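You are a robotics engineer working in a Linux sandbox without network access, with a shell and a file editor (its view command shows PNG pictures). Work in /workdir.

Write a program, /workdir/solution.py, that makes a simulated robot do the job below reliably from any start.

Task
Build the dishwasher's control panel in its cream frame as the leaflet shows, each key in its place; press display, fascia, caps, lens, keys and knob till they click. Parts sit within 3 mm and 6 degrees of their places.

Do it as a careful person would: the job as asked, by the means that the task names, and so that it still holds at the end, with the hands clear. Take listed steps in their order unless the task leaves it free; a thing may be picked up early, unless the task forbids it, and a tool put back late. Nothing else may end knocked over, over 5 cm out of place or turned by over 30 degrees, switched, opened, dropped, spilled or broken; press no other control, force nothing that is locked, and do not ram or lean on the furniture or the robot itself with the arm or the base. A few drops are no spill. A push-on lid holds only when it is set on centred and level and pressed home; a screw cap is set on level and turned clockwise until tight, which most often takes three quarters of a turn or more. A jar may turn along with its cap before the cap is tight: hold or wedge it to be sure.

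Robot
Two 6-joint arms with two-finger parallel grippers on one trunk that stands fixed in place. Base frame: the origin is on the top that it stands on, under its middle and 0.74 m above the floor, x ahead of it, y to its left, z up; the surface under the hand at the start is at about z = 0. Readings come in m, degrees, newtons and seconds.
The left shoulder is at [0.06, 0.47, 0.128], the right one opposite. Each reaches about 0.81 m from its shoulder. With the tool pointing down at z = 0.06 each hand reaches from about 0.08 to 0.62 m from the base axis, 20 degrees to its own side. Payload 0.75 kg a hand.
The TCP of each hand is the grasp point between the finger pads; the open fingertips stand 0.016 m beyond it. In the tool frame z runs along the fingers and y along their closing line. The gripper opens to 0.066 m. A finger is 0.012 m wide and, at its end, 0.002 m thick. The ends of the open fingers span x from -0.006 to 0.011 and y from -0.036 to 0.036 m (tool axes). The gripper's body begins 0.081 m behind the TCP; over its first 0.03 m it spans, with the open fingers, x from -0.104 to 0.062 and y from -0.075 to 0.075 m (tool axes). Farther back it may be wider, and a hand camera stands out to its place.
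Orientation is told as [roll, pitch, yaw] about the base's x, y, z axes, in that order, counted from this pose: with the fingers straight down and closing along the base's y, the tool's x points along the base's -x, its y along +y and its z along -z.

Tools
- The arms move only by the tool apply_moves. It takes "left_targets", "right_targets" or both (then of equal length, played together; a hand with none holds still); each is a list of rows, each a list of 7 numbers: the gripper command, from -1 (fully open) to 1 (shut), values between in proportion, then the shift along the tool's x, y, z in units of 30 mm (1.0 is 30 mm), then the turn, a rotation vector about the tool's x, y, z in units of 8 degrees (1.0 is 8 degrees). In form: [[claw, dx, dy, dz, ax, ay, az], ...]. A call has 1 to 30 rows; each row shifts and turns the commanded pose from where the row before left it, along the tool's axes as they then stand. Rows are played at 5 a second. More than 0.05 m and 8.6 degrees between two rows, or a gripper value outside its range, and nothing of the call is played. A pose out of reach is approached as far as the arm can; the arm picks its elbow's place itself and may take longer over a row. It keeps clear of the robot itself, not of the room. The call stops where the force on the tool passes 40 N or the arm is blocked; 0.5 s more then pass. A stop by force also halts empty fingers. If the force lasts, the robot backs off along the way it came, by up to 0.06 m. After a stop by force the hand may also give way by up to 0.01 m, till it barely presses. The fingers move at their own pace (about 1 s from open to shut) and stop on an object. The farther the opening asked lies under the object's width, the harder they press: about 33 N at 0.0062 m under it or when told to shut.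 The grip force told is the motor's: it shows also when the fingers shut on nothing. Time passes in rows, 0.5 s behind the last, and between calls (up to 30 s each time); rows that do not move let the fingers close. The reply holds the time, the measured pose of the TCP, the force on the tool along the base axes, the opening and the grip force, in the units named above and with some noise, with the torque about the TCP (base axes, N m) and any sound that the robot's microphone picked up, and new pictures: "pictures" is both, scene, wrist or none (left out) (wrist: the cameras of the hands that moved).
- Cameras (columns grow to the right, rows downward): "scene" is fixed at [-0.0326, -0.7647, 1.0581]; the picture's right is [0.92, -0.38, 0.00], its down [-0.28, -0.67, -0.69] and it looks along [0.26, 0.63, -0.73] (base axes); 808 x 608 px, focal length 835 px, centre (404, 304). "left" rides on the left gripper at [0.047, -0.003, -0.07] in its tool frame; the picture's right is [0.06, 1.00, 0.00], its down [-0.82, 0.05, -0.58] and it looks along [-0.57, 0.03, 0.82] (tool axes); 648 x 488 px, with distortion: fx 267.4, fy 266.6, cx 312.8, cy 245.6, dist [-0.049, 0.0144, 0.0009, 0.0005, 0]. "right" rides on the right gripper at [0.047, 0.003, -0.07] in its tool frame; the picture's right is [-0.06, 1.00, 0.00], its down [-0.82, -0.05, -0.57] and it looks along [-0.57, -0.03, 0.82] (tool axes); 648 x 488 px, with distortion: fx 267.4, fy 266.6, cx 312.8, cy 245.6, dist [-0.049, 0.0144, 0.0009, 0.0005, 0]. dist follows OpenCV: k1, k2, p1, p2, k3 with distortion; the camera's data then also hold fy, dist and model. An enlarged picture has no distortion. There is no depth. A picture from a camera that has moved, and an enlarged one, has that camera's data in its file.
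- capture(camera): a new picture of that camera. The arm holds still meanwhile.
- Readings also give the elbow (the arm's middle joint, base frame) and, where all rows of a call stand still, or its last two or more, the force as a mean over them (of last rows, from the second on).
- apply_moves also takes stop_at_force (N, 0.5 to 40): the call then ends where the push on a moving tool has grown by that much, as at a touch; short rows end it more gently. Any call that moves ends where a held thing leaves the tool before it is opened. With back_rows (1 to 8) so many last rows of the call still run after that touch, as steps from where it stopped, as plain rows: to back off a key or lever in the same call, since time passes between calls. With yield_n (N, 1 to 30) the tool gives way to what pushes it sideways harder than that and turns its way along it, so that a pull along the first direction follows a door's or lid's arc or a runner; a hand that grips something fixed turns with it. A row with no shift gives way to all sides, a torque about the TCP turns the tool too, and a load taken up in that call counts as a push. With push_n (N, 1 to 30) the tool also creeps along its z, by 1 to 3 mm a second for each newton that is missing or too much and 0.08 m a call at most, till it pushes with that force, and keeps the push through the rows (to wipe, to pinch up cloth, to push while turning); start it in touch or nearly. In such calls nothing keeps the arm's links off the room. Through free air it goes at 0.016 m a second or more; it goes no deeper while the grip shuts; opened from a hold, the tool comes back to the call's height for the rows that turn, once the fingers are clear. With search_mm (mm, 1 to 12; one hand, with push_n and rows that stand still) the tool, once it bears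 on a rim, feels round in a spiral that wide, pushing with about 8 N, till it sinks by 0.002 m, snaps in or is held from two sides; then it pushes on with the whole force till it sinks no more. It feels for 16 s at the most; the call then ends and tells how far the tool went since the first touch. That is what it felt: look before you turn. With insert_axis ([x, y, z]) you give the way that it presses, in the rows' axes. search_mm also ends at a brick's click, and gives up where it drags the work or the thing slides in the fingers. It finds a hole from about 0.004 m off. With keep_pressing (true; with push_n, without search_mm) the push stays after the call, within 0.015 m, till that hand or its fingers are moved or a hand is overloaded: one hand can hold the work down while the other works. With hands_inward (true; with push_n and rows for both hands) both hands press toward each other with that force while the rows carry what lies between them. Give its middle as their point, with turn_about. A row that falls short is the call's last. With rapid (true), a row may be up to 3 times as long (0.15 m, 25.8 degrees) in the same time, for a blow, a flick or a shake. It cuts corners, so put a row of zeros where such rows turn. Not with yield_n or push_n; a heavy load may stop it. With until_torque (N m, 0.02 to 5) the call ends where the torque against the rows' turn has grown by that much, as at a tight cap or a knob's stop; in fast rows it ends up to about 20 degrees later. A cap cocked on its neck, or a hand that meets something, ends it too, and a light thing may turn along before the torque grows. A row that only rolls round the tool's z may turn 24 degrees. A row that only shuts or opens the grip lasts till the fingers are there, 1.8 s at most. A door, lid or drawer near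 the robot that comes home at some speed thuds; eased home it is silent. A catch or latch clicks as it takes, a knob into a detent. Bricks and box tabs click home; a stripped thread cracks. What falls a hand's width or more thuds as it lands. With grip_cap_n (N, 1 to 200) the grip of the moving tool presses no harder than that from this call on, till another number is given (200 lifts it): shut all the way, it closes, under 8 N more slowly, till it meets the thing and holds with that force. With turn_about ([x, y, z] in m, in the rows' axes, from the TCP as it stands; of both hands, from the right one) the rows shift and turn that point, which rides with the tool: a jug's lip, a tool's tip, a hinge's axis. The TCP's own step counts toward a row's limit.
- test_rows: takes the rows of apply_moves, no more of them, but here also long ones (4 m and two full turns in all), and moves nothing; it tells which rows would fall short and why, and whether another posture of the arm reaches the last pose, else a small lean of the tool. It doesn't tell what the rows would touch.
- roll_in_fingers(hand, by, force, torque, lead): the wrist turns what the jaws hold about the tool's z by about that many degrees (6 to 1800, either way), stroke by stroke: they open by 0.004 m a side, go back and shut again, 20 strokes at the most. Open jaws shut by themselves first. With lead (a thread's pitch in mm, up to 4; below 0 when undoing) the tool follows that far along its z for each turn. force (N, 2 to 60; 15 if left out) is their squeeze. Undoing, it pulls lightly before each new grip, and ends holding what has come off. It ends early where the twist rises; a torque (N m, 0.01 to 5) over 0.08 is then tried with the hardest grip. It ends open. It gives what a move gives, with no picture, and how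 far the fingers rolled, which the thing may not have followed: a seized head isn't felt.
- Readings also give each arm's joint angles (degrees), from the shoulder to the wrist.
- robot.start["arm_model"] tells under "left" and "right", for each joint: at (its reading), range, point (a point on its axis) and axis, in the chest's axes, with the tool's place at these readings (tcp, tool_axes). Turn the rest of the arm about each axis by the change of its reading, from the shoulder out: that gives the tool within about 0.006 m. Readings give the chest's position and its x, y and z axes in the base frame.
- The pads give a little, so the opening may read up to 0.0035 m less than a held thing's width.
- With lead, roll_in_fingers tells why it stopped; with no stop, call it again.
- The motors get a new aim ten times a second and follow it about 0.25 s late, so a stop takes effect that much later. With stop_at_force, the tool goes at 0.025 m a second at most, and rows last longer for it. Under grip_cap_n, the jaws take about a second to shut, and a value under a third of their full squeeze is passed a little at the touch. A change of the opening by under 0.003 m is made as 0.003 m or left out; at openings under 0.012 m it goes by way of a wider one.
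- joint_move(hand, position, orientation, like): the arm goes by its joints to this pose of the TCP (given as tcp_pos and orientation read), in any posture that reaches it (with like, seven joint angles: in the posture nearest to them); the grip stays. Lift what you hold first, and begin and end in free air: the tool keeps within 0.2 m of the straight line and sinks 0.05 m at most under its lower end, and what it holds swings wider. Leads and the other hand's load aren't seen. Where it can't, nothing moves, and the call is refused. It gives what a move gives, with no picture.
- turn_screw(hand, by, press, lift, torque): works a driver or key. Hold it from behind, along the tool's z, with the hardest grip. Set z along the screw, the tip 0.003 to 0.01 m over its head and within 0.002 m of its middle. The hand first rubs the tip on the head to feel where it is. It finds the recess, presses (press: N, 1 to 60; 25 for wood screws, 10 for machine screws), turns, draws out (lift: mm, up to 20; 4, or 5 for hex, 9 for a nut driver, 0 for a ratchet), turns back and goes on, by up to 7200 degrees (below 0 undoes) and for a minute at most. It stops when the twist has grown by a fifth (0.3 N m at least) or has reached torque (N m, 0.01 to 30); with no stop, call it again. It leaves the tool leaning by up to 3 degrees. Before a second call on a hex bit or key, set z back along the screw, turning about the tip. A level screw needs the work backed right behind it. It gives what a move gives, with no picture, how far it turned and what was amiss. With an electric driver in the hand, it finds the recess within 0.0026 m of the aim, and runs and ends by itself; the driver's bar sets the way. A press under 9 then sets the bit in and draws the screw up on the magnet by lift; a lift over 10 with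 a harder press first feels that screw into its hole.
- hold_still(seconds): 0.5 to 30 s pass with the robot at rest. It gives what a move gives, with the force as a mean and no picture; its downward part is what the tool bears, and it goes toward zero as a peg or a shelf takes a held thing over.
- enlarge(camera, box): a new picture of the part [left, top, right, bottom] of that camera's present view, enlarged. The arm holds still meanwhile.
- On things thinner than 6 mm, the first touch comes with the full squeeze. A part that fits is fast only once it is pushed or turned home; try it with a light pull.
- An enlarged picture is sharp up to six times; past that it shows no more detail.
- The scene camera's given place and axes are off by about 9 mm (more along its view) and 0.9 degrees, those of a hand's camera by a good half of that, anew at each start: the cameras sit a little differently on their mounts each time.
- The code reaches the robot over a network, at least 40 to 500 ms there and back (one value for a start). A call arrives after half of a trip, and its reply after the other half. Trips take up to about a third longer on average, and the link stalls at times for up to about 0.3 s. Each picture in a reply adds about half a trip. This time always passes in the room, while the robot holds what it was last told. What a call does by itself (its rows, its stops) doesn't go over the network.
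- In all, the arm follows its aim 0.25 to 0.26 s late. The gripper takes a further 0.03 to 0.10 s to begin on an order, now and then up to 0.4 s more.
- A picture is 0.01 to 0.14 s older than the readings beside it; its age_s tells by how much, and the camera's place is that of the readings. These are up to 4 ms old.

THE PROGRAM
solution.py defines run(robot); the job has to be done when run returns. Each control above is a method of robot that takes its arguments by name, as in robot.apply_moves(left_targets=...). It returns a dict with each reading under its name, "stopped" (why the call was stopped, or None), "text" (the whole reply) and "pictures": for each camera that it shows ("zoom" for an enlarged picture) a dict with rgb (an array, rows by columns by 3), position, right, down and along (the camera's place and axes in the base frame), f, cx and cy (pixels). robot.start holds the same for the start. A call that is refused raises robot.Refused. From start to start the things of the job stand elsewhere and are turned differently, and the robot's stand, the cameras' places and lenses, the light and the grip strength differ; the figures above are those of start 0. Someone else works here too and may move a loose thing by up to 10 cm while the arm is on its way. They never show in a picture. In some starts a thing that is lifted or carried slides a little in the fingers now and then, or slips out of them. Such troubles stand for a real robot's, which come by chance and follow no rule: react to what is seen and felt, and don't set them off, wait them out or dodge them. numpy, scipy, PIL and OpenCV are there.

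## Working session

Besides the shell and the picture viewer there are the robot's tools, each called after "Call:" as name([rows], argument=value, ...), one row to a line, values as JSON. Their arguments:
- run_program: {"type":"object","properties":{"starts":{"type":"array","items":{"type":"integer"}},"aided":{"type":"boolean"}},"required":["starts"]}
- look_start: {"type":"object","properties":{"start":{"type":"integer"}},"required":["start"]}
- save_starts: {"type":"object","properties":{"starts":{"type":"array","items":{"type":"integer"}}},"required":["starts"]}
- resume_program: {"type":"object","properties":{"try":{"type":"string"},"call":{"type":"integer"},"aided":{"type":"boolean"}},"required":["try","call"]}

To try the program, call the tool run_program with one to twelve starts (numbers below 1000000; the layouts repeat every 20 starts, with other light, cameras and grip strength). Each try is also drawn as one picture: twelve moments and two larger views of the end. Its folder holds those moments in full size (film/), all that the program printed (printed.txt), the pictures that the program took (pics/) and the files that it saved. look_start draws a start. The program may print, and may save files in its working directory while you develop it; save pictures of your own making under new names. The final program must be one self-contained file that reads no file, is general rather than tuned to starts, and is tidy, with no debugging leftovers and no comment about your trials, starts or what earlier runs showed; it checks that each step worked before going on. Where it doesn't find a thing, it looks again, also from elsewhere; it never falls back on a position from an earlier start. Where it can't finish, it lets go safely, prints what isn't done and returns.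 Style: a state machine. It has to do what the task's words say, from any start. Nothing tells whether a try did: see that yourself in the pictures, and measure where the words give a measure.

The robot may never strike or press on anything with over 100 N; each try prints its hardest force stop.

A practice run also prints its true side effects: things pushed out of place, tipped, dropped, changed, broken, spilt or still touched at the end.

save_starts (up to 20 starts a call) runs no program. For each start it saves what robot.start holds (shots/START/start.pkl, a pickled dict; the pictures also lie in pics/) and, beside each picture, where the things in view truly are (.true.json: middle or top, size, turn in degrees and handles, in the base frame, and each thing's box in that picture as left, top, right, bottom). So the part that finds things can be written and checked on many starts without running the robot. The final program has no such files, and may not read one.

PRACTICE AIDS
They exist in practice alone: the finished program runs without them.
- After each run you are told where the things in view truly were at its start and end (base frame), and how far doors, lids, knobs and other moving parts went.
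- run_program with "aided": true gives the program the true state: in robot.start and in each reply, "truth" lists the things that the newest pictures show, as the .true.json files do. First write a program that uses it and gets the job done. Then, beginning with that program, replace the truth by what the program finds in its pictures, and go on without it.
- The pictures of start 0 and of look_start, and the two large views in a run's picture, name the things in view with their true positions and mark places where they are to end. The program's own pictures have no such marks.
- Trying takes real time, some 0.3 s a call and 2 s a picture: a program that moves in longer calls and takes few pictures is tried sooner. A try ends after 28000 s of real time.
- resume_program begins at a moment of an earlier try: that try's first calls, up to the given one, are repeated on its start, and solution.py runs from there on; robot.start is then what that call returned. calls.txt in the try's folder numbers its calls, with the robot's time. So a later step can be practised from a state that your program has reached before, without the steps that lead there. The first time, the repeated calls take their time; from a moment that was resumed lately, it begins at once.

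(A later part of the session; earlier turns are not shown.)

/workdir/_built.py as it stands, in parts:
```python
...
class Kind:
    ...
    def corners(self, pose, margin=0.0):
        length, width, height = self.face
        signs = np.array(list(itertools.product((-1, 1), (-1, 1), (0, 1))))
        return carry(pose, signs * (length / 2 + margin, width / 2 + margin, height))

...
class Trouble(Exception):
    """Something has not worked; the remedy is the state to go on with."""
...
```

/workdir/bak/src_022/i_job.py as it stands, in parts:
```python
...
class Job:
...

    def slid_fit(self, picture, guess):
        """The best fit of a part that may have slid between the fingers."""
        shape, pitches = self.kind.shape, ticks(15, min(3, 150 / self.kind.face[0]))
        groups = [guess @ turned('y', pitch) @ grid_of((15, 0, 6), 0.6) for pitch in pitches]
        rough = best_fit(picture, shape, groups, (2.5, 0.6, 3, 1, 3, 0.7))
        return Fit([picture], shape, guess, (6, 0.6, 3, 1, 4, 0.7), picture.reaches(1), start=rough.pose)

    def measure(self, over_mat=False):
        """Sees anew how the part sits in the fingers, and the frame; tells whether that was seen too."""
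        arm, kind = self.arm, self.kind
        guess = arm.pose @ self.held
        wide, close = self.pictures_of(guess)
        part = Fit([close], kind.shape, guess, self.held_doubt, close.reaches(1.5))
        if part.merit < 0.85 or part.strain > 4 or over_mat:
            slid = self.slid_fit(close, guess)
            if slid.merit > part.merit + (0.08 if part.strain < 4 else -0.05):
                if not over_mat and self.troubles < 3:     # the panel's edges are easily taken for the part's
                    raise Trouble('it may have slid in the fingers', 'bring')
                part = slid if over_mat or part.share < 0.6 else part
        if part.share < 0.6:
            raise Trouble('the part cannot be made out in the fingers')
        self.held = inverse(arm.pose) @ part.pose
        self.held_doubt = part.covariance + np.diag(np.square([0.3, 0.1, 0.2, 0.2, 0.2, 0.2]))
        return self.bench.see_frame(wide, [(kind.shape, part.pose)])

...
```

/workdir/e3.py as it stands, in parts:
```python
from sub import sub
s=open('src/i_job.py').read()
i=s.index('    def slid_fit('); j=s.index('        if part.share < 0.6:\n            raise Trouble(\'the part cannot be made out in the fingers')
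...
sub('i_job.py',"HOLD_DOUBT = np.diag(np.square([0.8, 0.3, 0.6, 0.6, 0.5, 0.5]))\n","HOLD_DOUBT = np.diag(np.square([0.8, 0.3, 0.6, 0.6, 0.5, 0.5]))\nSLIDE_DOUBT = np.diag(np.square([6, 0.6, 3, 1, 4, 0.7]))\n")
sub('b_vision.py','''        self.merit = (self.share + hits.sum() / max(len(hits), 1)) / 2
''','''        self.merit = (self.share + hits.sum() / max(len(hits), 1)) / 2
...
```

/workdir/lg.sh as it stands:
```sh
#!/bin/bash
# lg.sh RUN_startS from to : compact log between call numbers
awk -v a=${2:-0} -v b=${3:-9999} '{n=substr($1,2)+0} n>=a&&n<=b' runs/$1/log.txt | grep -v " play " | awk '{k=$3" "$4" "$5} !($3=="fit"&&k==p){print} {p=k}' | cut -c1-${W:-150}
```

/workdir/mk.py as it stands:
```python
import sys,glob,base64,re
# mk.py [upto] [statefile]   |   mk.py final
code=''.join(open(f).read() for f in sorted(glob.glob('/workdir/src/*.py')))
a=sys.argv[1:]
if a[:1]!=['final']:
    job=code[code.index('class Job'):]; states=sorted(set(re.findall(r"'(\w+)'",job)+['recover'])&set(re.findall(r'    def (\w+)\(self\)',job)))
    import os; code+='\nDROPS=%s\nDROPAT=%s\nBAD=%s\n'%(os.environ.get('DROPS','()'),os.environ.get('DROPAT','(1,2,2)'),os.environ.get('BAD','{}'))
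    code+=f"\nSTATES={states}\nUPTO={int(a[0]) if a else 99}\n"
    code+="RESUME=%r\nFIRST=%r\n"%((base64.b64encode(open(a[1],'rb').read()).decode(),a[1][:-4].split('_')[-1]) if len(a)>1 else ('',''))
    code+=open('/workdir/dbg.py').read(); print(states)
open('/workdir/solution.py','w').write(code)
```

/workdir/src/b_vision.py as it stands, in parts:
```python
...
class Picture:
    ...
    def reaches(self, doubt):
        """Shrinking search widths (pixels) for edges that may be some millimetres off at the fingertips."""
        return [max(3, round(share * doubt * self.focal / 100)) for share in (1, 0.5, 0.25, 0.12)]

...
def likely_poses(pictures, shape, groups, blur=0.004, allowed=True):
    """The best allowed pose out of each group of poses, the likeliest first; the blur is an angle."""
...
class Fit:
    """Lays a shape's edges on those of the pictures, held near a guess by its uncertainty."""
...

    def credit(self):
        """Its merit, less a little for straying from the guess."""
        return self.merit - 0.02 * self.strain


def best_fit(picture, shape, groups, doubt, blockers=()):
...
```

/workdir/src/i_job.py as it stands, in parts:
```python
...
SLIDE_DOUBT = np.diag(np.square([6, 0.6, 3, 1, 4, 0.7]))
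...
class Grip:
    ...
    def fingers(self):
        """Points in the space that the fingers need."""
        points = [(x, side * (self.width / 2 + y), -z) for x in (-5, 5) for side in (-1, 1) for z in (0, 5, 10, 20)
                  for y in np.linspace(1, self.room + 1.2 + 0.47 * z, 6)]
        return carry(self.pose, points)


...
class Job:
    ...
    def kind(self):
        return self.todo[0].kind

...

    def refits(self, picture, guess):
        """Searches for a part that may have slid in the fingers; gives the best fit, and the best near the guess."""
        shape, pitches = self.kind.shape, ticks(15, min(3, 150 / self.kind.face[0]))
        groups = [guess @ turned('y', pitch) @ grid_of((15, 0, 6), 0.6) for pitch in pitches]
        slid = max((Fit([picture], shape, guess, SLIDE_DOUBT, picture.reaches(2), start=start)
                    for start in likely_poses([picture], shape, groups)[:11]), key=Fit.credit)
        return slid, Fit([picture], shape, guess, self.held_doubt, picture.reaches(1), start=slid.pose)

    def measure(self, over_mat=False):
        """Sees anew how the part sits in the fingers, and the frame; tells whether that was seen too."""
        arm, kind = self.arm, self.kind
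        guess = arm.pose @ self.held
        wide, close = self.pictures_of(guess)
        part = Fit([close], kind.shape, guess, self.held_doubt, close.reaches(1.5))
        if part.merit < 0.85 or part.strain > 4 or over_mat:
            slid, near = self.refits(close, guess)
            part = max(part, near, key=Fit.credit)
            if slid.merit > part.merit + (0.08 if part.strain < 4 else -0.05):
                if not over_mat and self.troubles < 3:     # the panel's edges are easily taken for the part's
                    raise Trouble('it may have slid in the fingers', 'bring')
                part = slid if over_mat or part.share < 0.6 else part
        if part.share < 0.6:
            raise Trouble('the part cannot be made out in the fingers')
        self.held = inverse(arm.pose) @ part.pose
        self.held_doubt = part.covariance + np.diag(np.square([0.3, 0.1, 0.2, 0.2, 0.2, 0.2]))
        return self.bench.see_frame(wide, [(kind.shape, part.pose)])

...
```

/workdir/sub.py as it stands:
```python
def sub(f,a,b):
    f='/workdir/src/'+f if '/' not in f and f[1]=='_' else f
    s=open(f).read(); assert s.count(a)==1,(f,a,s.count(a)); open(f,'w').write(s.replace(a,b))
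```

View /workdir/v/a.png

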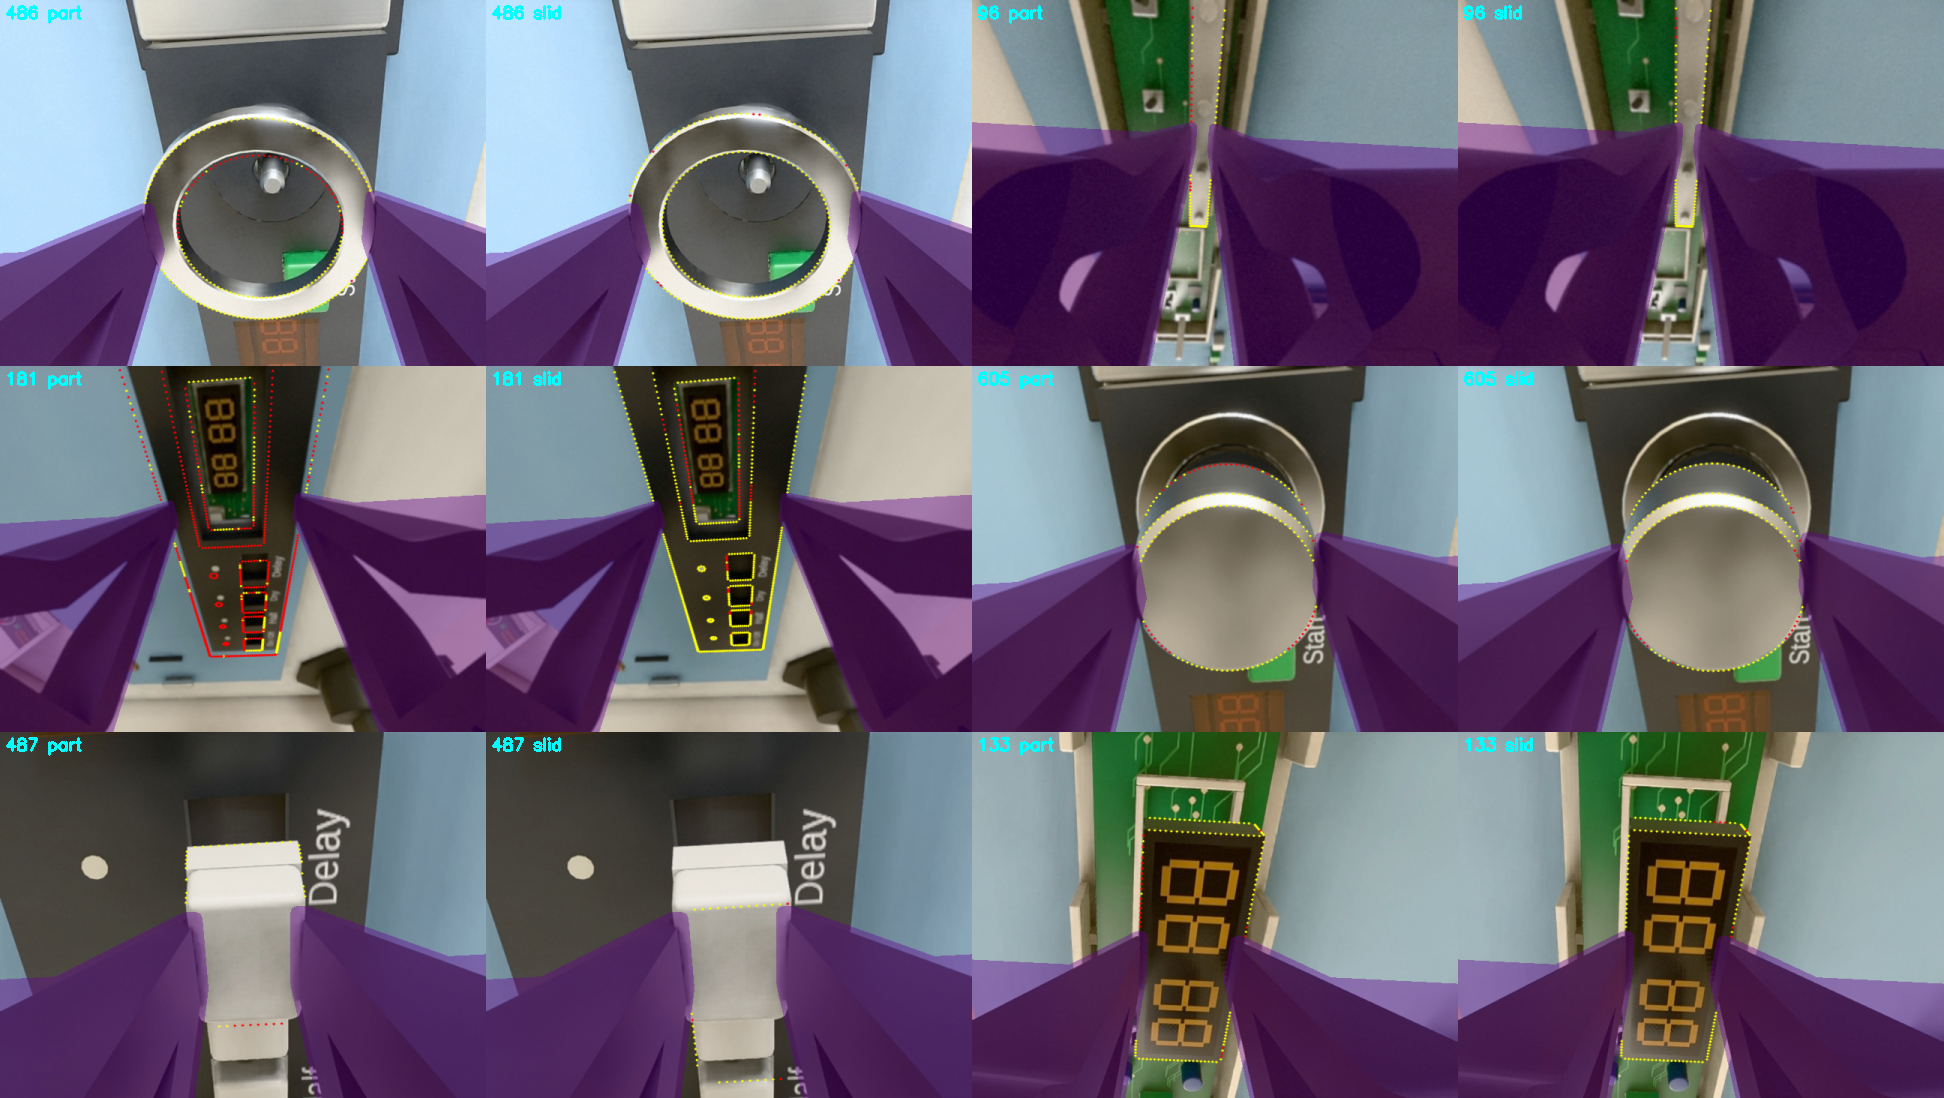

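```bash
cd /workdir && cat > e4.py <<'EOF'
from sub import sub
sub('i_job.py','''    def refits(self, picture, guess):
        """Searches for a part that may have slid in the fingers; gives the best fit, and the best near the guess."""''','''    def slid_fit(self, picture, guess):
        """The best fit of a part that may have slid between the fingers."""''')
sub('i_job.py','''        slid = max((Fit([picture], shape, guess, SLIDE_DOUBT, picture.reaches(2), start=start)
                    for start in likely_poses([picture], shape, groups)[:11]), key=Fit.credit)
        return slid, Fit([picture], shape, guess, self.held_doubt, picture.reaches(1), start=slid.pose)
''','''        fits = [Fit([picture], shape, guess, SLIDE_DOUBT, picture.reaches(2), start=start)
                for start in likely_poses([picture], shape, groups)[:11]]
        return max(fits, key=lambda fit: fit.merit - 0.02 * fit.strain)
''')
sub('i_job.py','''            slid, near = self.refits(close, guess)
            part = max(part, near, key=Fit.credit)
            if slid.merit > part.merit + (0.08 if part.strain < 4 else -0.05):
                if not over_mat and self.troubles < 3:     # the panel's edges are easily taken for the part's
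                    raise Trouble('it may have slid in the fingers', 'bring')
''','''            slid = self.slid_fit(close, guess)
            if slid.merit > part.merit + (0.08 if part.strain < 4 else -0.05):
                moved = np.linalg.norm(kind.corners(slid.pose) - kind.corners(guess), axis=1).max() > 1.5
                if moved and not over_mat and self.troubles < 3:   # the panel's edges are easily taken for the part's
                    raise Trouble('it may have slid in the fingers', 'bring')
''')
sub('b_vision.py','''
    def credit(self):
        """Its merit, less a little for straying from the guess."""
        return self.merit - 0.02 * self.strain
''','')
EOF
python3 e4.py; (python3 t31.py 024_start29 024_start3[0-6] > o1.txt 2>&1 &) ; sleep 3; python3 t31.py 024_start3[7-9] 024_start43 021 > o2.txt 2>&1; cat o1.txt o2.txt; W=170 ./lg.sh 024_start32 228 262 | grep -v 'fit built'
```

```text
024_start29 96 align light g old trouble new trouble tilt 0.0  0.2s
024_start29 177 align fascia old trouble new trouble tilt 4.0  0.8s
024_start29 181 align fascia old trouble new trouble tilt 0.0  0.8s
024_start29 605 align knob old trouble new [-0.9  0.0  1.1] p-0.3 tilt 0.0  0.2s
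024_start29 611 align knob old trouble new [-2.5 -0.0  1.9] p-0.0 tilt 0.0  0.2s
024_start31 486 align dial ri old trouble new [-1.1 -0.2 -0.3] p0.0 tilt 0.0  0.2s
024_start31 492 align dial ri old trouble new [-1.1 -0.5 -0.3] p-0.3 tilt 0.0  0.2s
024_start31 498 align dial ri old trouble new [-1.0 -0.1 -0.1] p0.1 tilt 1.0  0.2s
024_start32 255 align end cap old trouble new trouble tilt 2.0  0.2s
024_start32 543 bring dial ri old [ 0.3 -0.2  0.1] p0.1 new [-0.6 -0.2 -0.8] p-0.6 tilt 0.0  0.2s
024_start33 98 align light g old trouble new [-1.1  0.4  1.2] p0.3 tilt 0.0  0.0s
024_start33 102 align light g old trouble new trouble tilt 0.0  0.2s
024_start33 487 align option  old trouble new trouble tilt 1.0  0.1s
024_start33 526 bring start k old [-5.4 -0.1  0.5] p9.1 new [ 0.1 -0.6  0.4] p0.1 tilt 0.0  0.1s
024_start33 529 align start k old [-3.8 -0.0  2.1] p0.3 new trouble tilt 10.0  0.1s
024_start33 546 align start k old [-3.2 -0.3  2.7] p-0.2 new trouble tilt 12.0  0.1s
330 rms old [0.81, 0.53, 0.68] new [0.76, 0.53, 0.68]
024_start37 174 align fascia old [-0.8  1.2 -0.5] p-0.1 new [ 0.4  1.0 -1.9] p-0.0 tilt 0.0  0.0s
024_start43 537 align dial ri old trouble new [-1.0  0.6 -0.2] p-0.0 tilt 1.0  0.2s
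021_start20 197 align fascia old [-3.0 -0.4 -0.0] p0.1 new [-1.8 -0.9  0.6] p0.1 tilt 0.0  0.8s
021_start20 199 align fascia old [-0.2 -1.0  0.3] p-6.4 new trouble tilt 6.0  0.8s
021_start20 606 align dial ri old [-0.0  0.1  0.4] p0.2 new [-0.9  0.2 -0.5] p-0.4 tilt 0.0  0.2s
021_start22 129 align display old [-5.2  0.2 -0.5] p1.3 new trouble tilt 1.0  0.2s
021_start22 132 align display old [-4.3  0.0  0.3] p-0.2 new trouble tilt 1.0  0.2s
021_start22 197 bring display old [-2.9  0.2 -1.2] p-1.4 new [-1.3  0.0 -0.0] p0.7 tilt 2.0  0.2s
021_start22 200 align display old [-3.4  0.5 -1.5] p-0.2 new trouble tilt 2.0  0.2s
021_start22 203 align display old [-3.2  0.5 -1.4] p0.6 new trouble tilt 3.0  0.2s
021_start22 561 bring start k old [-1.6  0.8  0.7] p-0.6 new [-0.0  0.9 -0.1] p0.2 tilt 1.0  0.1s
021_start22 564 align start k old [-6.6  0.4 -2.0] p9.7 new trouble tilt 0.0  0.1s
021_start22 567 align start k old [-4.6  0.2 -3.3] p0.1 new trouble tilt 10.0  0.1s
021_start22 599 align dial ri old [-0.1  0.6  0.2] p0.8 new [-1.0  0.7 -0.7] p0.1 tilt 1.0  0.2s
021_start24 137 align display old [-1.0  0.2  0.4] p0.5 new [1.0 0.2 0.1] p0.3 tilt 0.0  0.2s
021_start25 90 align light g old [-0.1 -0.1  6.4] p6.8 new trouble tilt 0.0  0.2s
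021_start25 92 align light g old [-1.8  0.5  2.9] p-3.0 new trouble tilt 4.0  0.2s
021_start25 106 align light g old [-3.3 -0.5  1.9] p-1.2 new [-2.0 -0.5  1.8] p-0.1 tilt 1.0  0.0s
021_start25 449 bring option  old [ 2.8 71.9  5.1] p1.4 new [ 2.8 71.9  5.3] p-0.5 tilt 0.0 (no truth) 0.1s
021_start25 581 bring dial ri old [-0.9 -0.3 -0.2] p-1.1 new [-0.2 -0.3  0.4] p-0.1 tilt 1.0  0.2s
021_start25 584 align dial ri old [-0.1 -0.8  0.1] p0.5 new [-1.0 -0.8 -0.9] p-0.0 tilt 0.0  0.2s
021_start26 133 align display old [-0.1  0.0  2.3] p-0.2 new trouble tilt 0.0  0.2s
021_start26 136 align display old [-0.8  0.4  0.7] p0.8 new trouble tilt 0.0  0.2s
021_start26 581 align dial ri old [0.6 0.6 0.4] p0.6 new [-0.4  0.6 -0.5] p-0.0 tilt 1.0  0.2s
021_start27 156 align fascia old [-2.8  1.1 17.7] p0.9 new [ 14.2 -23.4  19.3] p0.9 tilt 1.0 (no truth) 0.8s
021_start27 374 align option  old [-0.1 -0.4  1.1] p2.2 new trouble tilt 0.0  0.1s
021_start27 594 bring knob old [-1.1 -0.3 -0.3] p-0.3 new [-0.8 -0.4  0.8] p-0.2 tilt 0.0  0.2s
021_start28 91 align light g old [ 0.3 -0.1  0.9] p0.4 new trouble tilt 0.0  0.2s
463 rms old [0.8, 0.51, 1.6] new [0.77, 0.51, 1.61]
[228 372s]    MAT seen 1.1 felt 1.2 [-4.5 -0.5  9.8]
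[231 377s] BRING right end cap right
[233 381s]    TRUE 2.0 63.0 foot 35.0 top 52.0 yaw -0.0 tilt 1
[234 381s]    TRUE 2.0 63.0 foot 35.0 top 52.0 yaw -0.0 tilt 1
[234 381s]    fit part p234 n=164 share=1.00 moved [ 0.13 -0.05 -0.19 -0.39 -0.24 -0.07] strain 0.9
[234 381s]    EST [ 2.78 63.09 35.77 -0.34 -1.36  0.02] held [-0.56 -0.05 -0.27 -0.27 -0.26 -0.07]
[235 384s] ALIGN right end cap right
[236 384s]    TRUE -2.0 5.0 foot 38.0 top 56.0 yaw -0.0 tilt 1
[237 384s]    TRUE -2.0 5.0 foot 38.0 top 56.0 yaw -0.0 tilt 1
[237 384s]    fit part p237 n=164 share=0.98 moved [ 0.06 -0.    0.08 -0.01 -0.13 -0.01] strain 0.4
[237 384s]    EST [-1.56  4.18 39.31  0.2  -0.06  0.06] held [-0.51 -0.05 -0.2  -0.27 -0.39 -0.08]
[239 386s]    TRUE 1.0 -0.0 foot 13.0 top 31.0 yaw -0.0 tilt 1
[240 386s]    TRUE 1.0 -0.0 foot 13.0 top 31.0 yaw -0.0 tilt 1
[240 386s]    fit part p240 n=164 share=1.00 moved [ 0.06  0.01  0.03  0.12 -0.11 -0.05] strain 0.4
[240 386s]    EST [ 1.39 -0.51 14.03 -0.04 -0.1  -0.18] held [-0.44 -0.04 -0.17 -0.16 -0.51 -0.13]
[241 388s] INSERT right end cap right
[246 406s] PRINT right end cap: it did not go in
[246 406s] RECOVER right end cap right
[246 406s] BRING right end cap right
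[248 408s]    TRUE -1.0 63.0 foot 35.0 top 54.0 yaw -0.0 tilt 4
[249 408s]    TRUE -1.0 62.0 foot 35.0 top 54.0 yaw -0.0 tilt 4
[249 408s]    fit part p249 n=164 share=1.00 moved [-0.3  -0.13  0.63 -1.26  1.91  0.56] strain 1.9
[249 408s]    EST [-0.78 62.39 36.8  -1.22  1.72  0.57] held [-0.75 -0.17  0.46 -1.42  1.41  0.42]
[250 411s] ALIGN right end cap right
[251 411s]    TRUE -1.0 1.0 foot 36.0 top 55.0 yaw -0.0 tilt 3
[252 411s]    TRUE -1.0 1.0 foot 36.0 top 55.0 yaw -0.0 tilt 3
[252 411s]    fit part p252 n=164 share=1.00 moved [-0.07 -0.03  0.12  0.17  0.52 -0.09] strain 0.9
[252 411s]    EST [-0.65  1.02 37.84  0.09  0.68  0.22] held [-0.82 -0.2   0.58 -1.24  1.93  0.32]
[254 413s]    TRUE 2.0 -2.0 foot 11.0 top 30.0 yaw -1.0 tilt 2
[255 413s]    TRUE 2.0 -2.0 foot 11.0 top 30.0 yaw -1.0 tilt 2
[255 413s]    fit part p255 n=164 share=0.77 moved [ 0.07  0.02  0.05  0.14  0.1  -0.01] strain 0.5
[255 413s] PRINT right end cap: it may have slid in the fingers
[255 413s] BRING right end cap right
[257 415s]    TRUE 0.0 65.0 foot 38.0 top 56.0 yaw -0.0 tilt 2
[258 415s]    TRUE 0.0 65.0 foot 38.0 top 56.0 yaw -0.0 tilt 2
[258 415s]    fit part p258 n=164 share=1.00 moved [-0.17  0.   -0.2  -0.39  0.39  0.17] strain 0.5
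[258 415s]    EST [ 0.05 65.24 39.39 -0.6   0.38  0.14] held [-1.   -0.2   0.38 -1.63  2.32  0.5 ]
[259 418s] ALIGN right end cap right
[260 418s]    TRUE -3.0 -2.0 foot 36.0 top 54.0 yaw -0.0 tilt 2
[261 418s]    TRUE -3.0 -2.0 foot 36.0 top 54.0 yaw -0.0 tilt 2
[261 418s]    fit part p261 n=164 share=0.99 moved [-0.05  0.    0.12  0.27  0.27 -0.11] strain 0.7
[261 418s]    EST [-2.22 -1.9  37.39  0.33  0.32  0.08] held [-1.04 -0.19  0.5  -1.36  2.59  0.38]
```

```bash
cd /workdir && python3 st4.py 024 | tail -42 | cut -c1-150; awk '{n=substr($1,2)+0} n>=240&&n<=246' runs/024_start32/log.txt | cut -c1-140
```

```text
before(out,v,z-entry) after(out,v,z) blocked
circuit  12 0 free [-0.37 -0.27  2.48  0.20  0.11  1.66] [0.80 0.52] blocked 
light gu 12 1 free [-0.18 -0.11  2.40 -0.17 -0.27  1.42] [0.67 0.62] blocked [-0.07  0.21  2.46  1.35  1.08  3.09]
display  12 4 free [-0.41 -0.22  2.57  0.21  0.20  1.43] [0.52 0.42] blocked [-0.67 -0.09  2.17 -0.36 -0.29  3.46]
fascia   12 0 free [-0.16 -0.53  2.29 -0.13 -0.02  1.69] [0.49 0.46] blocked 
cap      25 11 free [-0.32 -0.10  5.04 -0.34  0.22  1.91] [0.56 0.49] blocked [-0.18 -0.15  5.14  1.74  1.03  9.98]
lens     12 0 free [-0.02 -0.28  2.68  0.39  0.02  2.94] [1.12 0.43] blocked 
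key      62 9 free [-0.35 -0.19  2.48  0.20  0.17  2.02] [0.48 0.38] blocked [-0.61 -0.14  2.77  1.31  0.58  6.89]
dial rin 12 5 free [-0.25 -0.22  2.42 -0.17 -0.03  0.85] [0.40 0.41] blocked [-0.21 -0.00  2.44  0.59  0.35  4.42]
knob     12 0 free [-0.19 -0.19  2.57  0.34  0.07  1.52] [0.42 0.60] blocked 
0 -9 -0.4 66 0.23
0 -0.4 -0.15 52 0.13
0 -0.15 0.15 39 0.15
0 0.15 0.4 8 0.00
0 0.4 9 6 0.33
1 -9 -0.4 51 0.18
1 -0.4 -0.15 47 0.06
1 -0.15 0.15 38 0.24
1 0.15 0.4 29 0.28
1 0.4 9 6 0.17
[240 386s]    TRUE 1.0 -0.0 foot 13.0 top 31.0 yaw -0.0 tilt 1
[240 386s]    fit part p240 n=164 share=1.00 moved [ 0.06  0.01  0.03  0.12 -0.11 -0.05] strain 0.4
[240 386s]    fit built p239 n=923 share=0.88 moved [ 0.49 -0.01  0.44  0.04  0.02  0.05] strain 1.3
[240 386s]    EST [ 1.39 -0.51 14.03 -0.04 -0.1  -0.18] held [-0.44 -0.04 -0.17 -0.16 -0.51 -0.13]
[241 388s]    play 4  [ 0.2   0.22 12.93  0.05  0.11 -0.17] F [-2.2 -3.9 -1. ] open 57
[241 388s] INSERT right end cap right
[242 390s]    play 8  [-1.74  1.17  9.43  0.42  0.82  0.34] F [-1.7 -4.3 16.5] open 57
[243 396s]    play 26  [-1.69  0.32  9.54  0.34  0.23 -0.06] F [-0.7 -3.   5.1] open 57
[244 398s]    play 7  [-2.62  0.7   9.14  0.71  0.94  0.54] F [-0.4 -1.7 15.5] open 57
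[245 404s]    play 26  [-0.65 -0.69  9.24  0.34  0.13 -0.26] F [-2.1 -3.8  7.9] open 57
[246 406s]    play 7  [-1.73 -0.26  8.84  0.62  0.74  0.14] F [-1.1 -2.6 15. ] open 57
[246 406s] PRINT right end cap: it did not go in
[246 406s] RECOVER right end cap right
[246 406s] BRING right end cap right
```

```bash
cd /workdir; grep -l "left the tool" runs/*/log.txt runs/*/printed.txt 2>/dev/null | cut -d/ -f2 | sort -u | tr '\n' ' '; echo; grep "left the tool" runs/*/log.txt | grep PRINT | cut -c6-150; for r in runs/*/; do [ -f $r/log.txt ] && echo -n "$(basename $r):$(grep -c ' GRASP' $r/log.txt)/$(grep -c DROP $r/log.txt) "; done
```

```text
011_start0 016_start0 020_start16 020_start19 
016_start0/log.txt:[43 93s] PRINT circuit board: stopped in row 7 (left hand): the held thing left the tool
020_start16/log.txt:[51 110s] PRINT circuit board: stopped in row 11 (left hand): the held thing left the tool
020_start16/log.txt:[81 171s] PRINT circuit board: stopped in row 9 (left hand): the held thing left the tool
020_start19/log.txt:[65 127s] PRINT circuit board: stopped in row 8 (left hand): the held thing left the tool
011_start0:1/0 011_start1:1/0 012_start0:14/0 012_start1:2/0 012_start2:0/0 015_start0:1/0 015_start1:1/0 015_start2:1/0 015_start3:1/0 015_start4:1/0 015_start5:1/0 016_start0:1/0 016_start1:16/0 016_start2:5/0 016_start3:16/0 016_start4:5/0 016_start5:19/0 017_start10:14/0 017_start11:3/0 017_start12:16/0 017_start13:16/0 017_start6:4/0 017_start7:18/0 017_start8:18/0 017_start9:16/0 018_start0:17/0 018_start11:14/0 018_start6:8/0 019_start11:3/2 019_start14:3/2 019_start15:3/2 019_start6:3/2 020_start16:5/2 020_start17:3/2 020_start18:3/2 020_start19:7/4 021_start20:19/0 021_start21:15/0 021_start22:17/0 021_start24:16/0 021_start25:19/0 021_start26:16/0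 021_start27:18/0 021_start28:18/0 024_start29:16/0 024_start30:14/0 024_start31:14/0 024_start32:16/0 024_start33:18/0 024_start34:16/0 024_start35:14/0 024_start36:16/0 024_start37:16/0 024_start38:16/0 024_start39:16/0 024_start43:16/0 
```

```bash
cd /workdir && DROPS="(2,3,4,5,6,7,8,9,10,11,12,13)" python3 mk.py 14 >/dev/null && timeout 300 python3 mock.py 1 0 2>&1 | tail -3; cp -r src bak/src_025
```

```text
knob: dropped on purpose
The panel is built.
layout 1 clock 905 calls 585
```

Call:
run_program(starts=[44,45,46,47], aided=true)

```text
start 44: the program ran to its end; ended at 991 s after 596 calls; force stops 2, the hardest at 42 N; side effects: none; picture: runs/025_start44/film.png
truly, at the start (base frame, m): circuit board middle [0.408, 0.255, 0.05], turned -90.0 degrees; light guide middle [0.323, 0.38, 0.028], turned -90.0 degrees; dial ring middle [0.485, -0.165, 0.025], turned -90.0 degrees; display module middle [0.323, 0.27, 0.028], turned -90.0 degrees; panel fascia middle [0.408, -0.185, 0.032], turned -90.0 degrees; end cap middle [0.408, 0.43, 0.031], turned -90.0 degrees; end cap middle [0.408, -0.36, 0.031], turned -90.0 degrees; display lens middle [0.481, 0.335, 0.027], turned -90.0 degrees; power key middle [0.323, -0.32, 0.029], turned -90.0 degrees; option key middle [0.323, -0.17, 0.029], turned -90.0 degrees; option key middle [0.323, -0.27, 0.029], turned -90.0 degrees; option key middle [0.323, -0.37, 0.029], turned -90.0 degrees; start key middle [0.323, -0.22, 0.029], turned -90.0 degrees; programme knob middle [0.485, -0.255, 0.031], turned -90.0 degrees; panel frame middle [0.278, 0.035, 0.033], turned -90.0 degrees; panel kit board middle [0.363, 0.035, 0.016], turned -90.0 degrees
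truly, at the end (base frame, m): circuit board middle [0.268, 0.035, 0.056], turned -90.0 degrees; dial ring middle [0.486, -0.165, 0.025], turned -90.0 degrees; display module middle [0.267, 0.017, 0.043], turned -90.0 degrees; panel fascia middle [0.267, 0.035, 0.055], turned -90.0 degrees; end cap middle [0.266, 0.185, 0.051], turned -90.0 degrees; end cap middle [0.266, -0.115, 0.051], turned -91.0 degrees; display lens middle [0.344, -0.009, 0.027], turned -90.0 degrees; power key middle [0.324, -0.321, 0.029], turned -90.0 degrees; option key middle [0.324, -0.17, 0.029], turned -96.0 degrees; option key middle [0.323, -0.271, 0.029], turned -90.0 degrees; option key middle [0.325, -0.37, 0.029], turned -95.0 degrees; start key middle [0.325, -0.222, 0.029], turned -97.0 degrees; programme knob middle [0.486, -0.255, 0.031], turned -90.0 degrees
light guide: it may have slid in the fingers
light guide: it may have slid in the fingers
light guide: it may have slid in the fingers
light guide: it did not go in
display: dropped on purpose
display: the fingers do not feel it in its place
fascia: dropped on purpose
left end cap: dropped on purpose
right end cap: dropped on purpose
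right end cap: it does not seem to sit in its place
right end cap: the part is not where it was seen
right end cap: the fingers cannot get at the part
right end cap: the fingers cannot get at the part
lens: dropped on purpose
lens: the fingers do not feel it in its place
lens: it did not click
lens: it did not click
lens: stopped in row 6 (left hand): the held thing left the tool
lens: the frame cannot be made out
lens: the frame cannot be made out
lens: the frame cannot be made out
lens: the frame cannot be made out
Not done: lens, On/Off key, Half key, Dry key, Delay key, Start key, d

start 45: the program ran to its end; ended at 1688 s after 890 calls; force stops 0; side effects: none; picture: runs/025_start45/film.png
truly, at the start (base frame, m): circuit board middle [0.408, 0.305, 0.05], turned -90.0 degrees; light guide middle [0.323, 0.43, 0.028], turned -90.0 degrees; dial ring middle [0.485, -0.115, 0.025], turned -90.0 degrees; display module middle [0.323, 0.32, 0.028], turned -90.0 degrees; panel fascia middle [0.408, -0.135, 0.032], turned -90.0 degrees; end cap middle [0.408, 0.48, 0.031], turned -90.0 degrees; end cap middle [0.408, -0.31, 0.031], turned -90.0 degrees; display lens middle [0.481, 0.385, 0.027], turned -90.0 degrees; power key middle [0.323, -0.27, 0.029], turned -90.0 degrees; option key middle [0.323, -0.12, 0.029], turned -90.0 degrees; option key middle [0.323, -0.22, 0.029], turned -90.0 degrees; option key middle [0.323, -0.32, 0.029], turned -90.0 degrees; start key middle [0.323, -0.17, 0.029], turned -90.0 degrees; programme knob middle [0.485, -0.205, 0.031], turned -90.0 degrees; panel frame middle [0.278, 0.085, 0.033], turned -90.0 degrees; panel kit board middle [0.363, 0.085, 0.016], turned -90.0 degrees
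truly, at the end (base frame, m): circuit board middle [0.278, 0.085, 0.05], turned -90.0 degrees; dial ring middle [0.277, -0.026, 0.057], turned -81.0 degrees; panel fascia middle [0.277, 0.085, 0.049], turned -90.0 degrees; end cap middle [0.277, 0.235, 0.046], turned -90.0 degrees; end cap middle [0.278, -0.065, 0.046], turned -90.0 degrees; display lens middle [0.279, 0.067, 0.052], turned -90.0 degrees; power key middle [0.268, 0.204, 0.054], turned -90.0 degrees; option key middle [0.268, 0.173, 0.054], turned -91.0 degrees; option key middle [0.268, 0.147, 0.054], turned -90.0 degrees; option key middle [0.268, 0.121, 0.054], turned -90.0 degrees; start key middle [0.268, 0.015, 0.054], turned -89.0 degrees; programme knob middle [0.278, -0.025, 0.07], turned -94.0 degrees; panel frame middle [0.277, 0.085, 0.033], turned -90.0 degrees; panel kit board middle [0.363, 0.085, 0.016], turned -90.0 degrees
light guide: it may have slid in the fingers
display: dropped on purpose
fascia: dropped on purpose
fascia: it does not seem to sit in its place
left end cap: dropped on purpose
left end cap: it does not seem to sit in its place
right end cap: dropped on purpose
lens: dropped on purpose
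lens: the fingers do not feel it in its place
lens: the fingers cannot get at the part
lens: the fingers cannot get at the part
lens: the fingers cannot get at the part
On/Off key: dropped on purpose
Half key: dropped on purpose
Dry key: dropped on purpose
Delay key: dropped on purpose
Start key: dropped on purpose
Start key: it does not seem to sit in its place
dial ring: dropped on purpose
dial ring: it does not seem to sit in its place
dial ring: the fingers do not feel it in its place
knob: dropped on purpose
knob: it does not seem to sit in its place
knob: the fingers do not feel it in its place
knob: the part is not where it was seen
knob: the part is not in sight
The panel is built.

start 46: the program ran to its end; ended at 819 s after 403 calls; force stops 0; side effects: none; picture: runs/025_start46/film.png
truly, at the start (base frame, m): circuit board middle [0.408, 0.255, 0.05], turned -90.0 degrees; light guide middle [0.323, 0.38, 0.028], turned -90.0 degrees; dial ring middle [0.485, -0.165, 0.025], turned -90.0 degrees; display module middle [0.323, 0.27, 0.028], turned -90.0 degrees; panel fascia middle [0.408, -0.185, 0.032], turned -90.0 degrees; end cap middle [0.408, 0.43, 0.031], turned -90.0 degrees; end cap middle [0.408, -0.36, 0.031], turned -90.0 degrees; display lens middle [0.481, 0.335, 0.027], turned -90.0 degrees; power key middle [0.323, -0.32, 0.029], turned -90.0 degrees; option key middle [0.323, -0.17, 0.029], turned -90.0 degrees; option key middle [0.323, -0.27, 0.029], turned -90.0 degrees; option key middle [0.323, -0.37, 0.029], turned -90.0 degrees; start key middle [0.323, -0.22, 0.029], turned -90.0 degrees; programme knob middle [0.485, -0.255, 0.031], turned -90.0 degrees; panel frame middle [0.278, 0.035, 0.033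], turned -90.0 degrees; panel kit board middle [0.363, 0.035, 0.016], turned -90.0 degrees
truly, at the end (base frame, m): circuit board middle [0.269, 0.035, 0.05], turned -91.0 degrees; dial ring middle [0.473, -0.169, 0.025], turned -91.0 degrees; display module middle [0.27, 0.017, 0.037], turned -91.0 degrees; panel fascia middle [0.269, 0.034, 0.049], turned -91.0 degrees; end cap middle [0.267, -0.196, 0.032], turned -89.0 degrees; end cap middle [0.272, 0.185, 0.046], turned -91.0 degrees; display lens middle [0.478, 0.331, 0.027], turned -91.0 degrees; power key middle [0.308, -0.321, 0.029], turned -91.0 degrees; option key middle [0.311, -0.171, 0.029], turned -91.0 degrees; option key middle [0.309, -0.271, 0.029], turned -91.0 degrees; option key middle [0.307, -0.371, 0.029], turned -91.0 degrees; start key middle [0.31, -0.221, 0.029], turned -91.0 degrees; programme knob middle [0.471, -0.259, 0.031], turned -91.0 degrees
display: dropped on purpose
fascia: dropped on purpose
fascia: it does not seem to sit in its place
left end cap: dropped on purpose
left end cap: it does not seem to sit in its place
left end cap: something is in the way of the fingers
left end cap: the fingers cannot get at the part
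left end cap: the fingers cannot get at the part
left end cap: the fingers do not feel it in its place
right end cap: the fingers cannot get at the part
right end cap: dropped on purpose
right end cap: it does not seem to sit in its place
right end cap: the part is not where it was seen
right end cap: the fingers cannot get at the part
right end cap: the part is not where it was seen
right end cap: the fingers cannot get at the part
right end cap: the fingers did not get hold of it
right end cap: the fingers cannot get at the part
Not done: right end cap, lens, On/Off key, Half key, Dry key, Delay ke

start 47: the program ran to its end; ended at 759 s after 433 calls; force stops 0; side effects: none; picture: runs/025_start47/film.png
truly, at the start (base frame, m): circuit board middle [0.408, 0.305, 0.05], turned -90.0 degrees; light guide middle [0.323, 0.43, 0.028], turned -90.0 degrees; dial ring middle [0.485, -0.115, 0.025], turned -90.0 degrees; display module middle [0.323, 0.32, 0.028], turned -90.0 degrees; panel fascia middle [0.408, -0.135, 0.032], turned -90.0 degrees; end cap middle [0.408, 0.48, 0.031], turned -90.0 degrees; end cap middle [0.408, -0.31, 0.031], turned -90.0 degrees; display lens middle [0.481, 0.385, 0.027], turned -90.0 degrees; power key middle [0.323, -0.27, 0.029], turned -90.0 degrees; option key middle [0.323, -0.12, 0.029], turned -90.0 degrees; option key middle [0.323, -0.22, 0.029], turned -90.0 degrees; option key middle [0.323, -0.32, 0.029], turned -90.0 degrees; start key middle [0.323, -0.17, 0.029], turned -90.0 degrees; programme knob middle [0.485, -0.205, 0.031], turned -90.0 degrees; panel frame middle [0.278, 0.085, 0.033], turned -90.0 degrees; panel kit board middle [0.363, 0.085, 0.016], turned -90.0 degrees
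truly, at the end (base frame, m): circuit board middle [0.278, 0.086, 0.05], turned -90.0 degrees; dial ring middle [0.485, -0.115, 0.025], turned -90.0 degrees; display module middle [0.28, 0.068, 0.037], turned -90.0 degrees; panel fascia middle [0.278, 0.086, 0.049], turned -90.0 degrees; end cap middle [0.278, 0.236, 0.046], turned -90.0 degrees; end cap middle [0.278, -0.065, 0.046], turned -90.0 degrees; display lens middle [0.331, 0.069, 0.027], turned -82.0 degrees; power key middle [0.323, -0.27, 0.029], turned -90.0 degrees; option key middle [0.323, -0.12, 0.029], turned -90.0 degrees; option key middle [0.323, -0.22, 0.029], turned -90.0 degrees; option key middle [0.323, -0.32, 0.029], turned -90.0 degrees; start key middle [0.323, -0.17, 0.029], turned -90.0 degrees; panel frame middle [0.278, 0.086, 0.033], turned -90.0 degrees; panel kit board middle [0.363, 0.085, 0.016], turned -90.0 degrees
display: dropped on purpose
display: it does not seem to sit in its place
fascia: dropped on purpose
fascia: it may have slid in the fingers
left end cap: dropped on purpose
left end cap: it does not seem to sit in its place
right end cap: dropped on purpose
lens: dropped on purpose
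lens: it did not click
lens: the fingers do not feel it in its place
lens: the fingers cannot get at the part
lens: the fingers cannot get at the part
lens: the fingers cannot get at the part
lens: the fingers cannot get at the part
lens: the fingers cannot get at the part
lens: the fingers cannot get at the part
Not done: lens, On/Off key, Half key, Dry key, Delay key, Start key, d
```

```bash
cd /workdir && f(){ awk -v p="$2" '$0~p{q=1} q' runs/$1/log.txt | grep -v -e ' play ' -e 'fit ' -e colour -e EST | uniq -f2 | cut -c1-135 | head -${3:-80}; }; f 025_start44 "FIND lens" 100
```

```text
[403 690s] FIND lens right
[403 690s] APPROACH lens right
[407 709s]    LOST [-300.  203.    5.] yaw 0 tilt 0
[407 709s] GRASP lens left
[409 712s]    MAT seen 1.3 felt 1.7 [-5.2  1.7  7.2]
[412 717s] BRING lens left
[414 721s]    TRUE 0.0 62.0 foot 20.0 top 31.0 yaw -0.0 tilt 1
[415 721s]    DROP at row 4 of 8
[417 725s] PRINT lens: dropped on purpose
[417 725s] RECOVER lens left
[419 728s] CHECK lens left
[421 729s]    TRUE -1.0 61.0 foot -25.0 top -16.0 yaw -1.0 tilt 180
[422 729s] PRESS lens left
[429 738s] PRINT lens: the fingers do not feel it in its place
[429 738s] LOOK_NEAR lens left
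[432 742s]    LOST [17. 63.  5.] yaw -1 tilt 180
[436 746s]    HUNT (array([16.9 , 64.07,  1.91]), 'yaw -0 tilt 3') 4s
[436 746s] APPROACH lens left
[438 756s] GRASP lens left
[442 762s] BRING lens left
[444 764s]    TRUE -1.0 63.0 foot 20.0 top 30.0 yaw -0.0 tilt 180
[445 764s]    TRUE -1.0 63.0 foot 20.0 top 29.0 yaw -0.0 tilt 180
[446 766s] ALIGN lens left
[447 766s]    TRUE -0.0 -1.0 foot 25.0 top 35.0 yaw -0.0 tilt 180
[448 766s]    TRUE 1.0 -1.0 foot 25.0 top 34.0 yaw -0.0 tilt 180
[450 768s]    TRUE -1.0 0.0 foot 15.0 top 24.0 yaw -0.0 tilt 180
[459 780s] INSERT lens left
[463 785s] CHECK lens left
[465 786s]    TRUE 0.0 0.0 foot 0.0 top 9.0 yaw -0.0 tilt 180
[466 786s] PRESS lens left
[470 792s]    FELT 0.6
[471 794s]    SAYS stopped in row 5 (left hand): the force on the tool passed its limit at 40 N ; 
[472 796s] PRINT lens: it did not click
[472 796s] LOOK_NEAR lens left
[475 799s]    LOST [18.  2. 30.] yaw 0 tilt 180
[479 803s]    HUNT (array([17.9 ,  2.36, 28.74]), 'yaw -0 tilt 1') 5s
[479 803s] APPROACH lens left
[481 813s] GRASP lens left
[488 823s] BRING lens left
[490 825s]    TRUE 4.0 61.0 foot 17.0 top 34.0 yaw -0.0 tilt 165
[492 828s] ALIGN lens left
[493 828s]    TRUE 0.0 -2.0 foot 21.0 top 38.0 yaw -0.0 tilt 165
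[496 830s]    TRUE -2.0 1.0 foot 17.0 top 34.0 yaw -0.0 tilt 165
[499 833s] INSERT lens left
[503 840s] CHECK lens left
[505 841s]    TRUE 0.0 0.0 foot 0.0 top 16.0 yaw -0.0 tilt 166
[506 841s] PRESS lens left
[510 848s]    FELT 0.2
[515 855s]    SAYS stopped in row 5 (left hand): the force on the tool passed its limit at 42 N ; 
[516 857s] PRINT lens: it did not click
[516 857s] LOOK_NEAR lens left
[519 860s]    LOST [18.  3. 30.] yaw 0 tilt 180
[523 864s]    HUNT (array([18.37,  2.77, 27.93]), 'yaw -0 tilt 3') 4s
[523 864s] APPROACH lens left
[525 874s] GRASP lens left
[533 885s] BRING lens left
[534 888s]    SAYS stopped in row 6 (left hand): the held thing left the tool; 
[534 888s] PRINT lens: stopped in row 6 (left hand): the held thing left the tool
[534 888s] RECOVER lens left
[534 888s] LOOK_NEAR lens left
[537 891s]    LOST [17. 79.  5.] yaw 2 tilt 0
[541 896s]    HUNT (array([19.62, 75.05,  2.62]), 'yaw 2 tilt 1') 3s
[541 896s] APPROACH lens left
[543 906s] GRASP lens left
[548 913s] BRING lens left
[550 915s]    TRUE -3.0 77.0 foot 7.0 top 17.0 yaw -0.0 tilt 1
[551 915s] PRINT lens: the frame cannot be made out
[551 915s] RECOVER lens left
[551 915s] SET_DOWN lens left
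[556 926s] APPROACH lens left
[560 936s]    LOST [46. 78.  5.] yaw 0 tilt 0
[560 936s] GRASP lens right
[565 943s]    MAT seen 0.1 felt 0.6 [0.6 2.1 4.7]
[568 947s] BRING lens right
[570 949s]    TRUE 5.0 76.0 foot 15.0 top 26.0 yaw -0.0 tilt 1
[571 949s] PRINT lens: the frame cannot be made out
[571 949s] RECOVER lens right
[571 949s] BRING lens right
[573 953s]    TRUE 7.0 78.0 foot 9.0 top 18.0 yaw -0.0 tilt 0
[574 953s] PRINT lens: the frame cannot be made out
[574 953s] RECOVER lens right
[574 953s] SET_DOWN lens right
[579 964s] APPROACH lens right
[582 967s]    LOST [44. 80.  5.] yaw 0 tilt 0
[582 967s] GRASP lens right
[584 970s]    MAT seen 0.3 felt 0.7 [2.9 3.5 4. ]
[586 973s] BRING lens right
[588 975s]    TRUE 7.0 76.0 foot 17.0 top 26.0 yaw -0.0 tilt 0
[589 975s] PRINT lens: the frame cannot be made out
[589 975s] GIVE_UP lens right
[589 975s] SET_DOWN lens right
[594 986s] PARK lens right
[596 991s] PRINT Not done: lens, On/Off key, Half key, Dry key, Delay key, Start key, dial ring, knob
[596 991s] friction [array([0.09, 0.64, 0.38, 0.09, 0.02, 0.1 ]), array([0.09, 0.68, 0.28, 0.09, 0.  , 0.06])]
```

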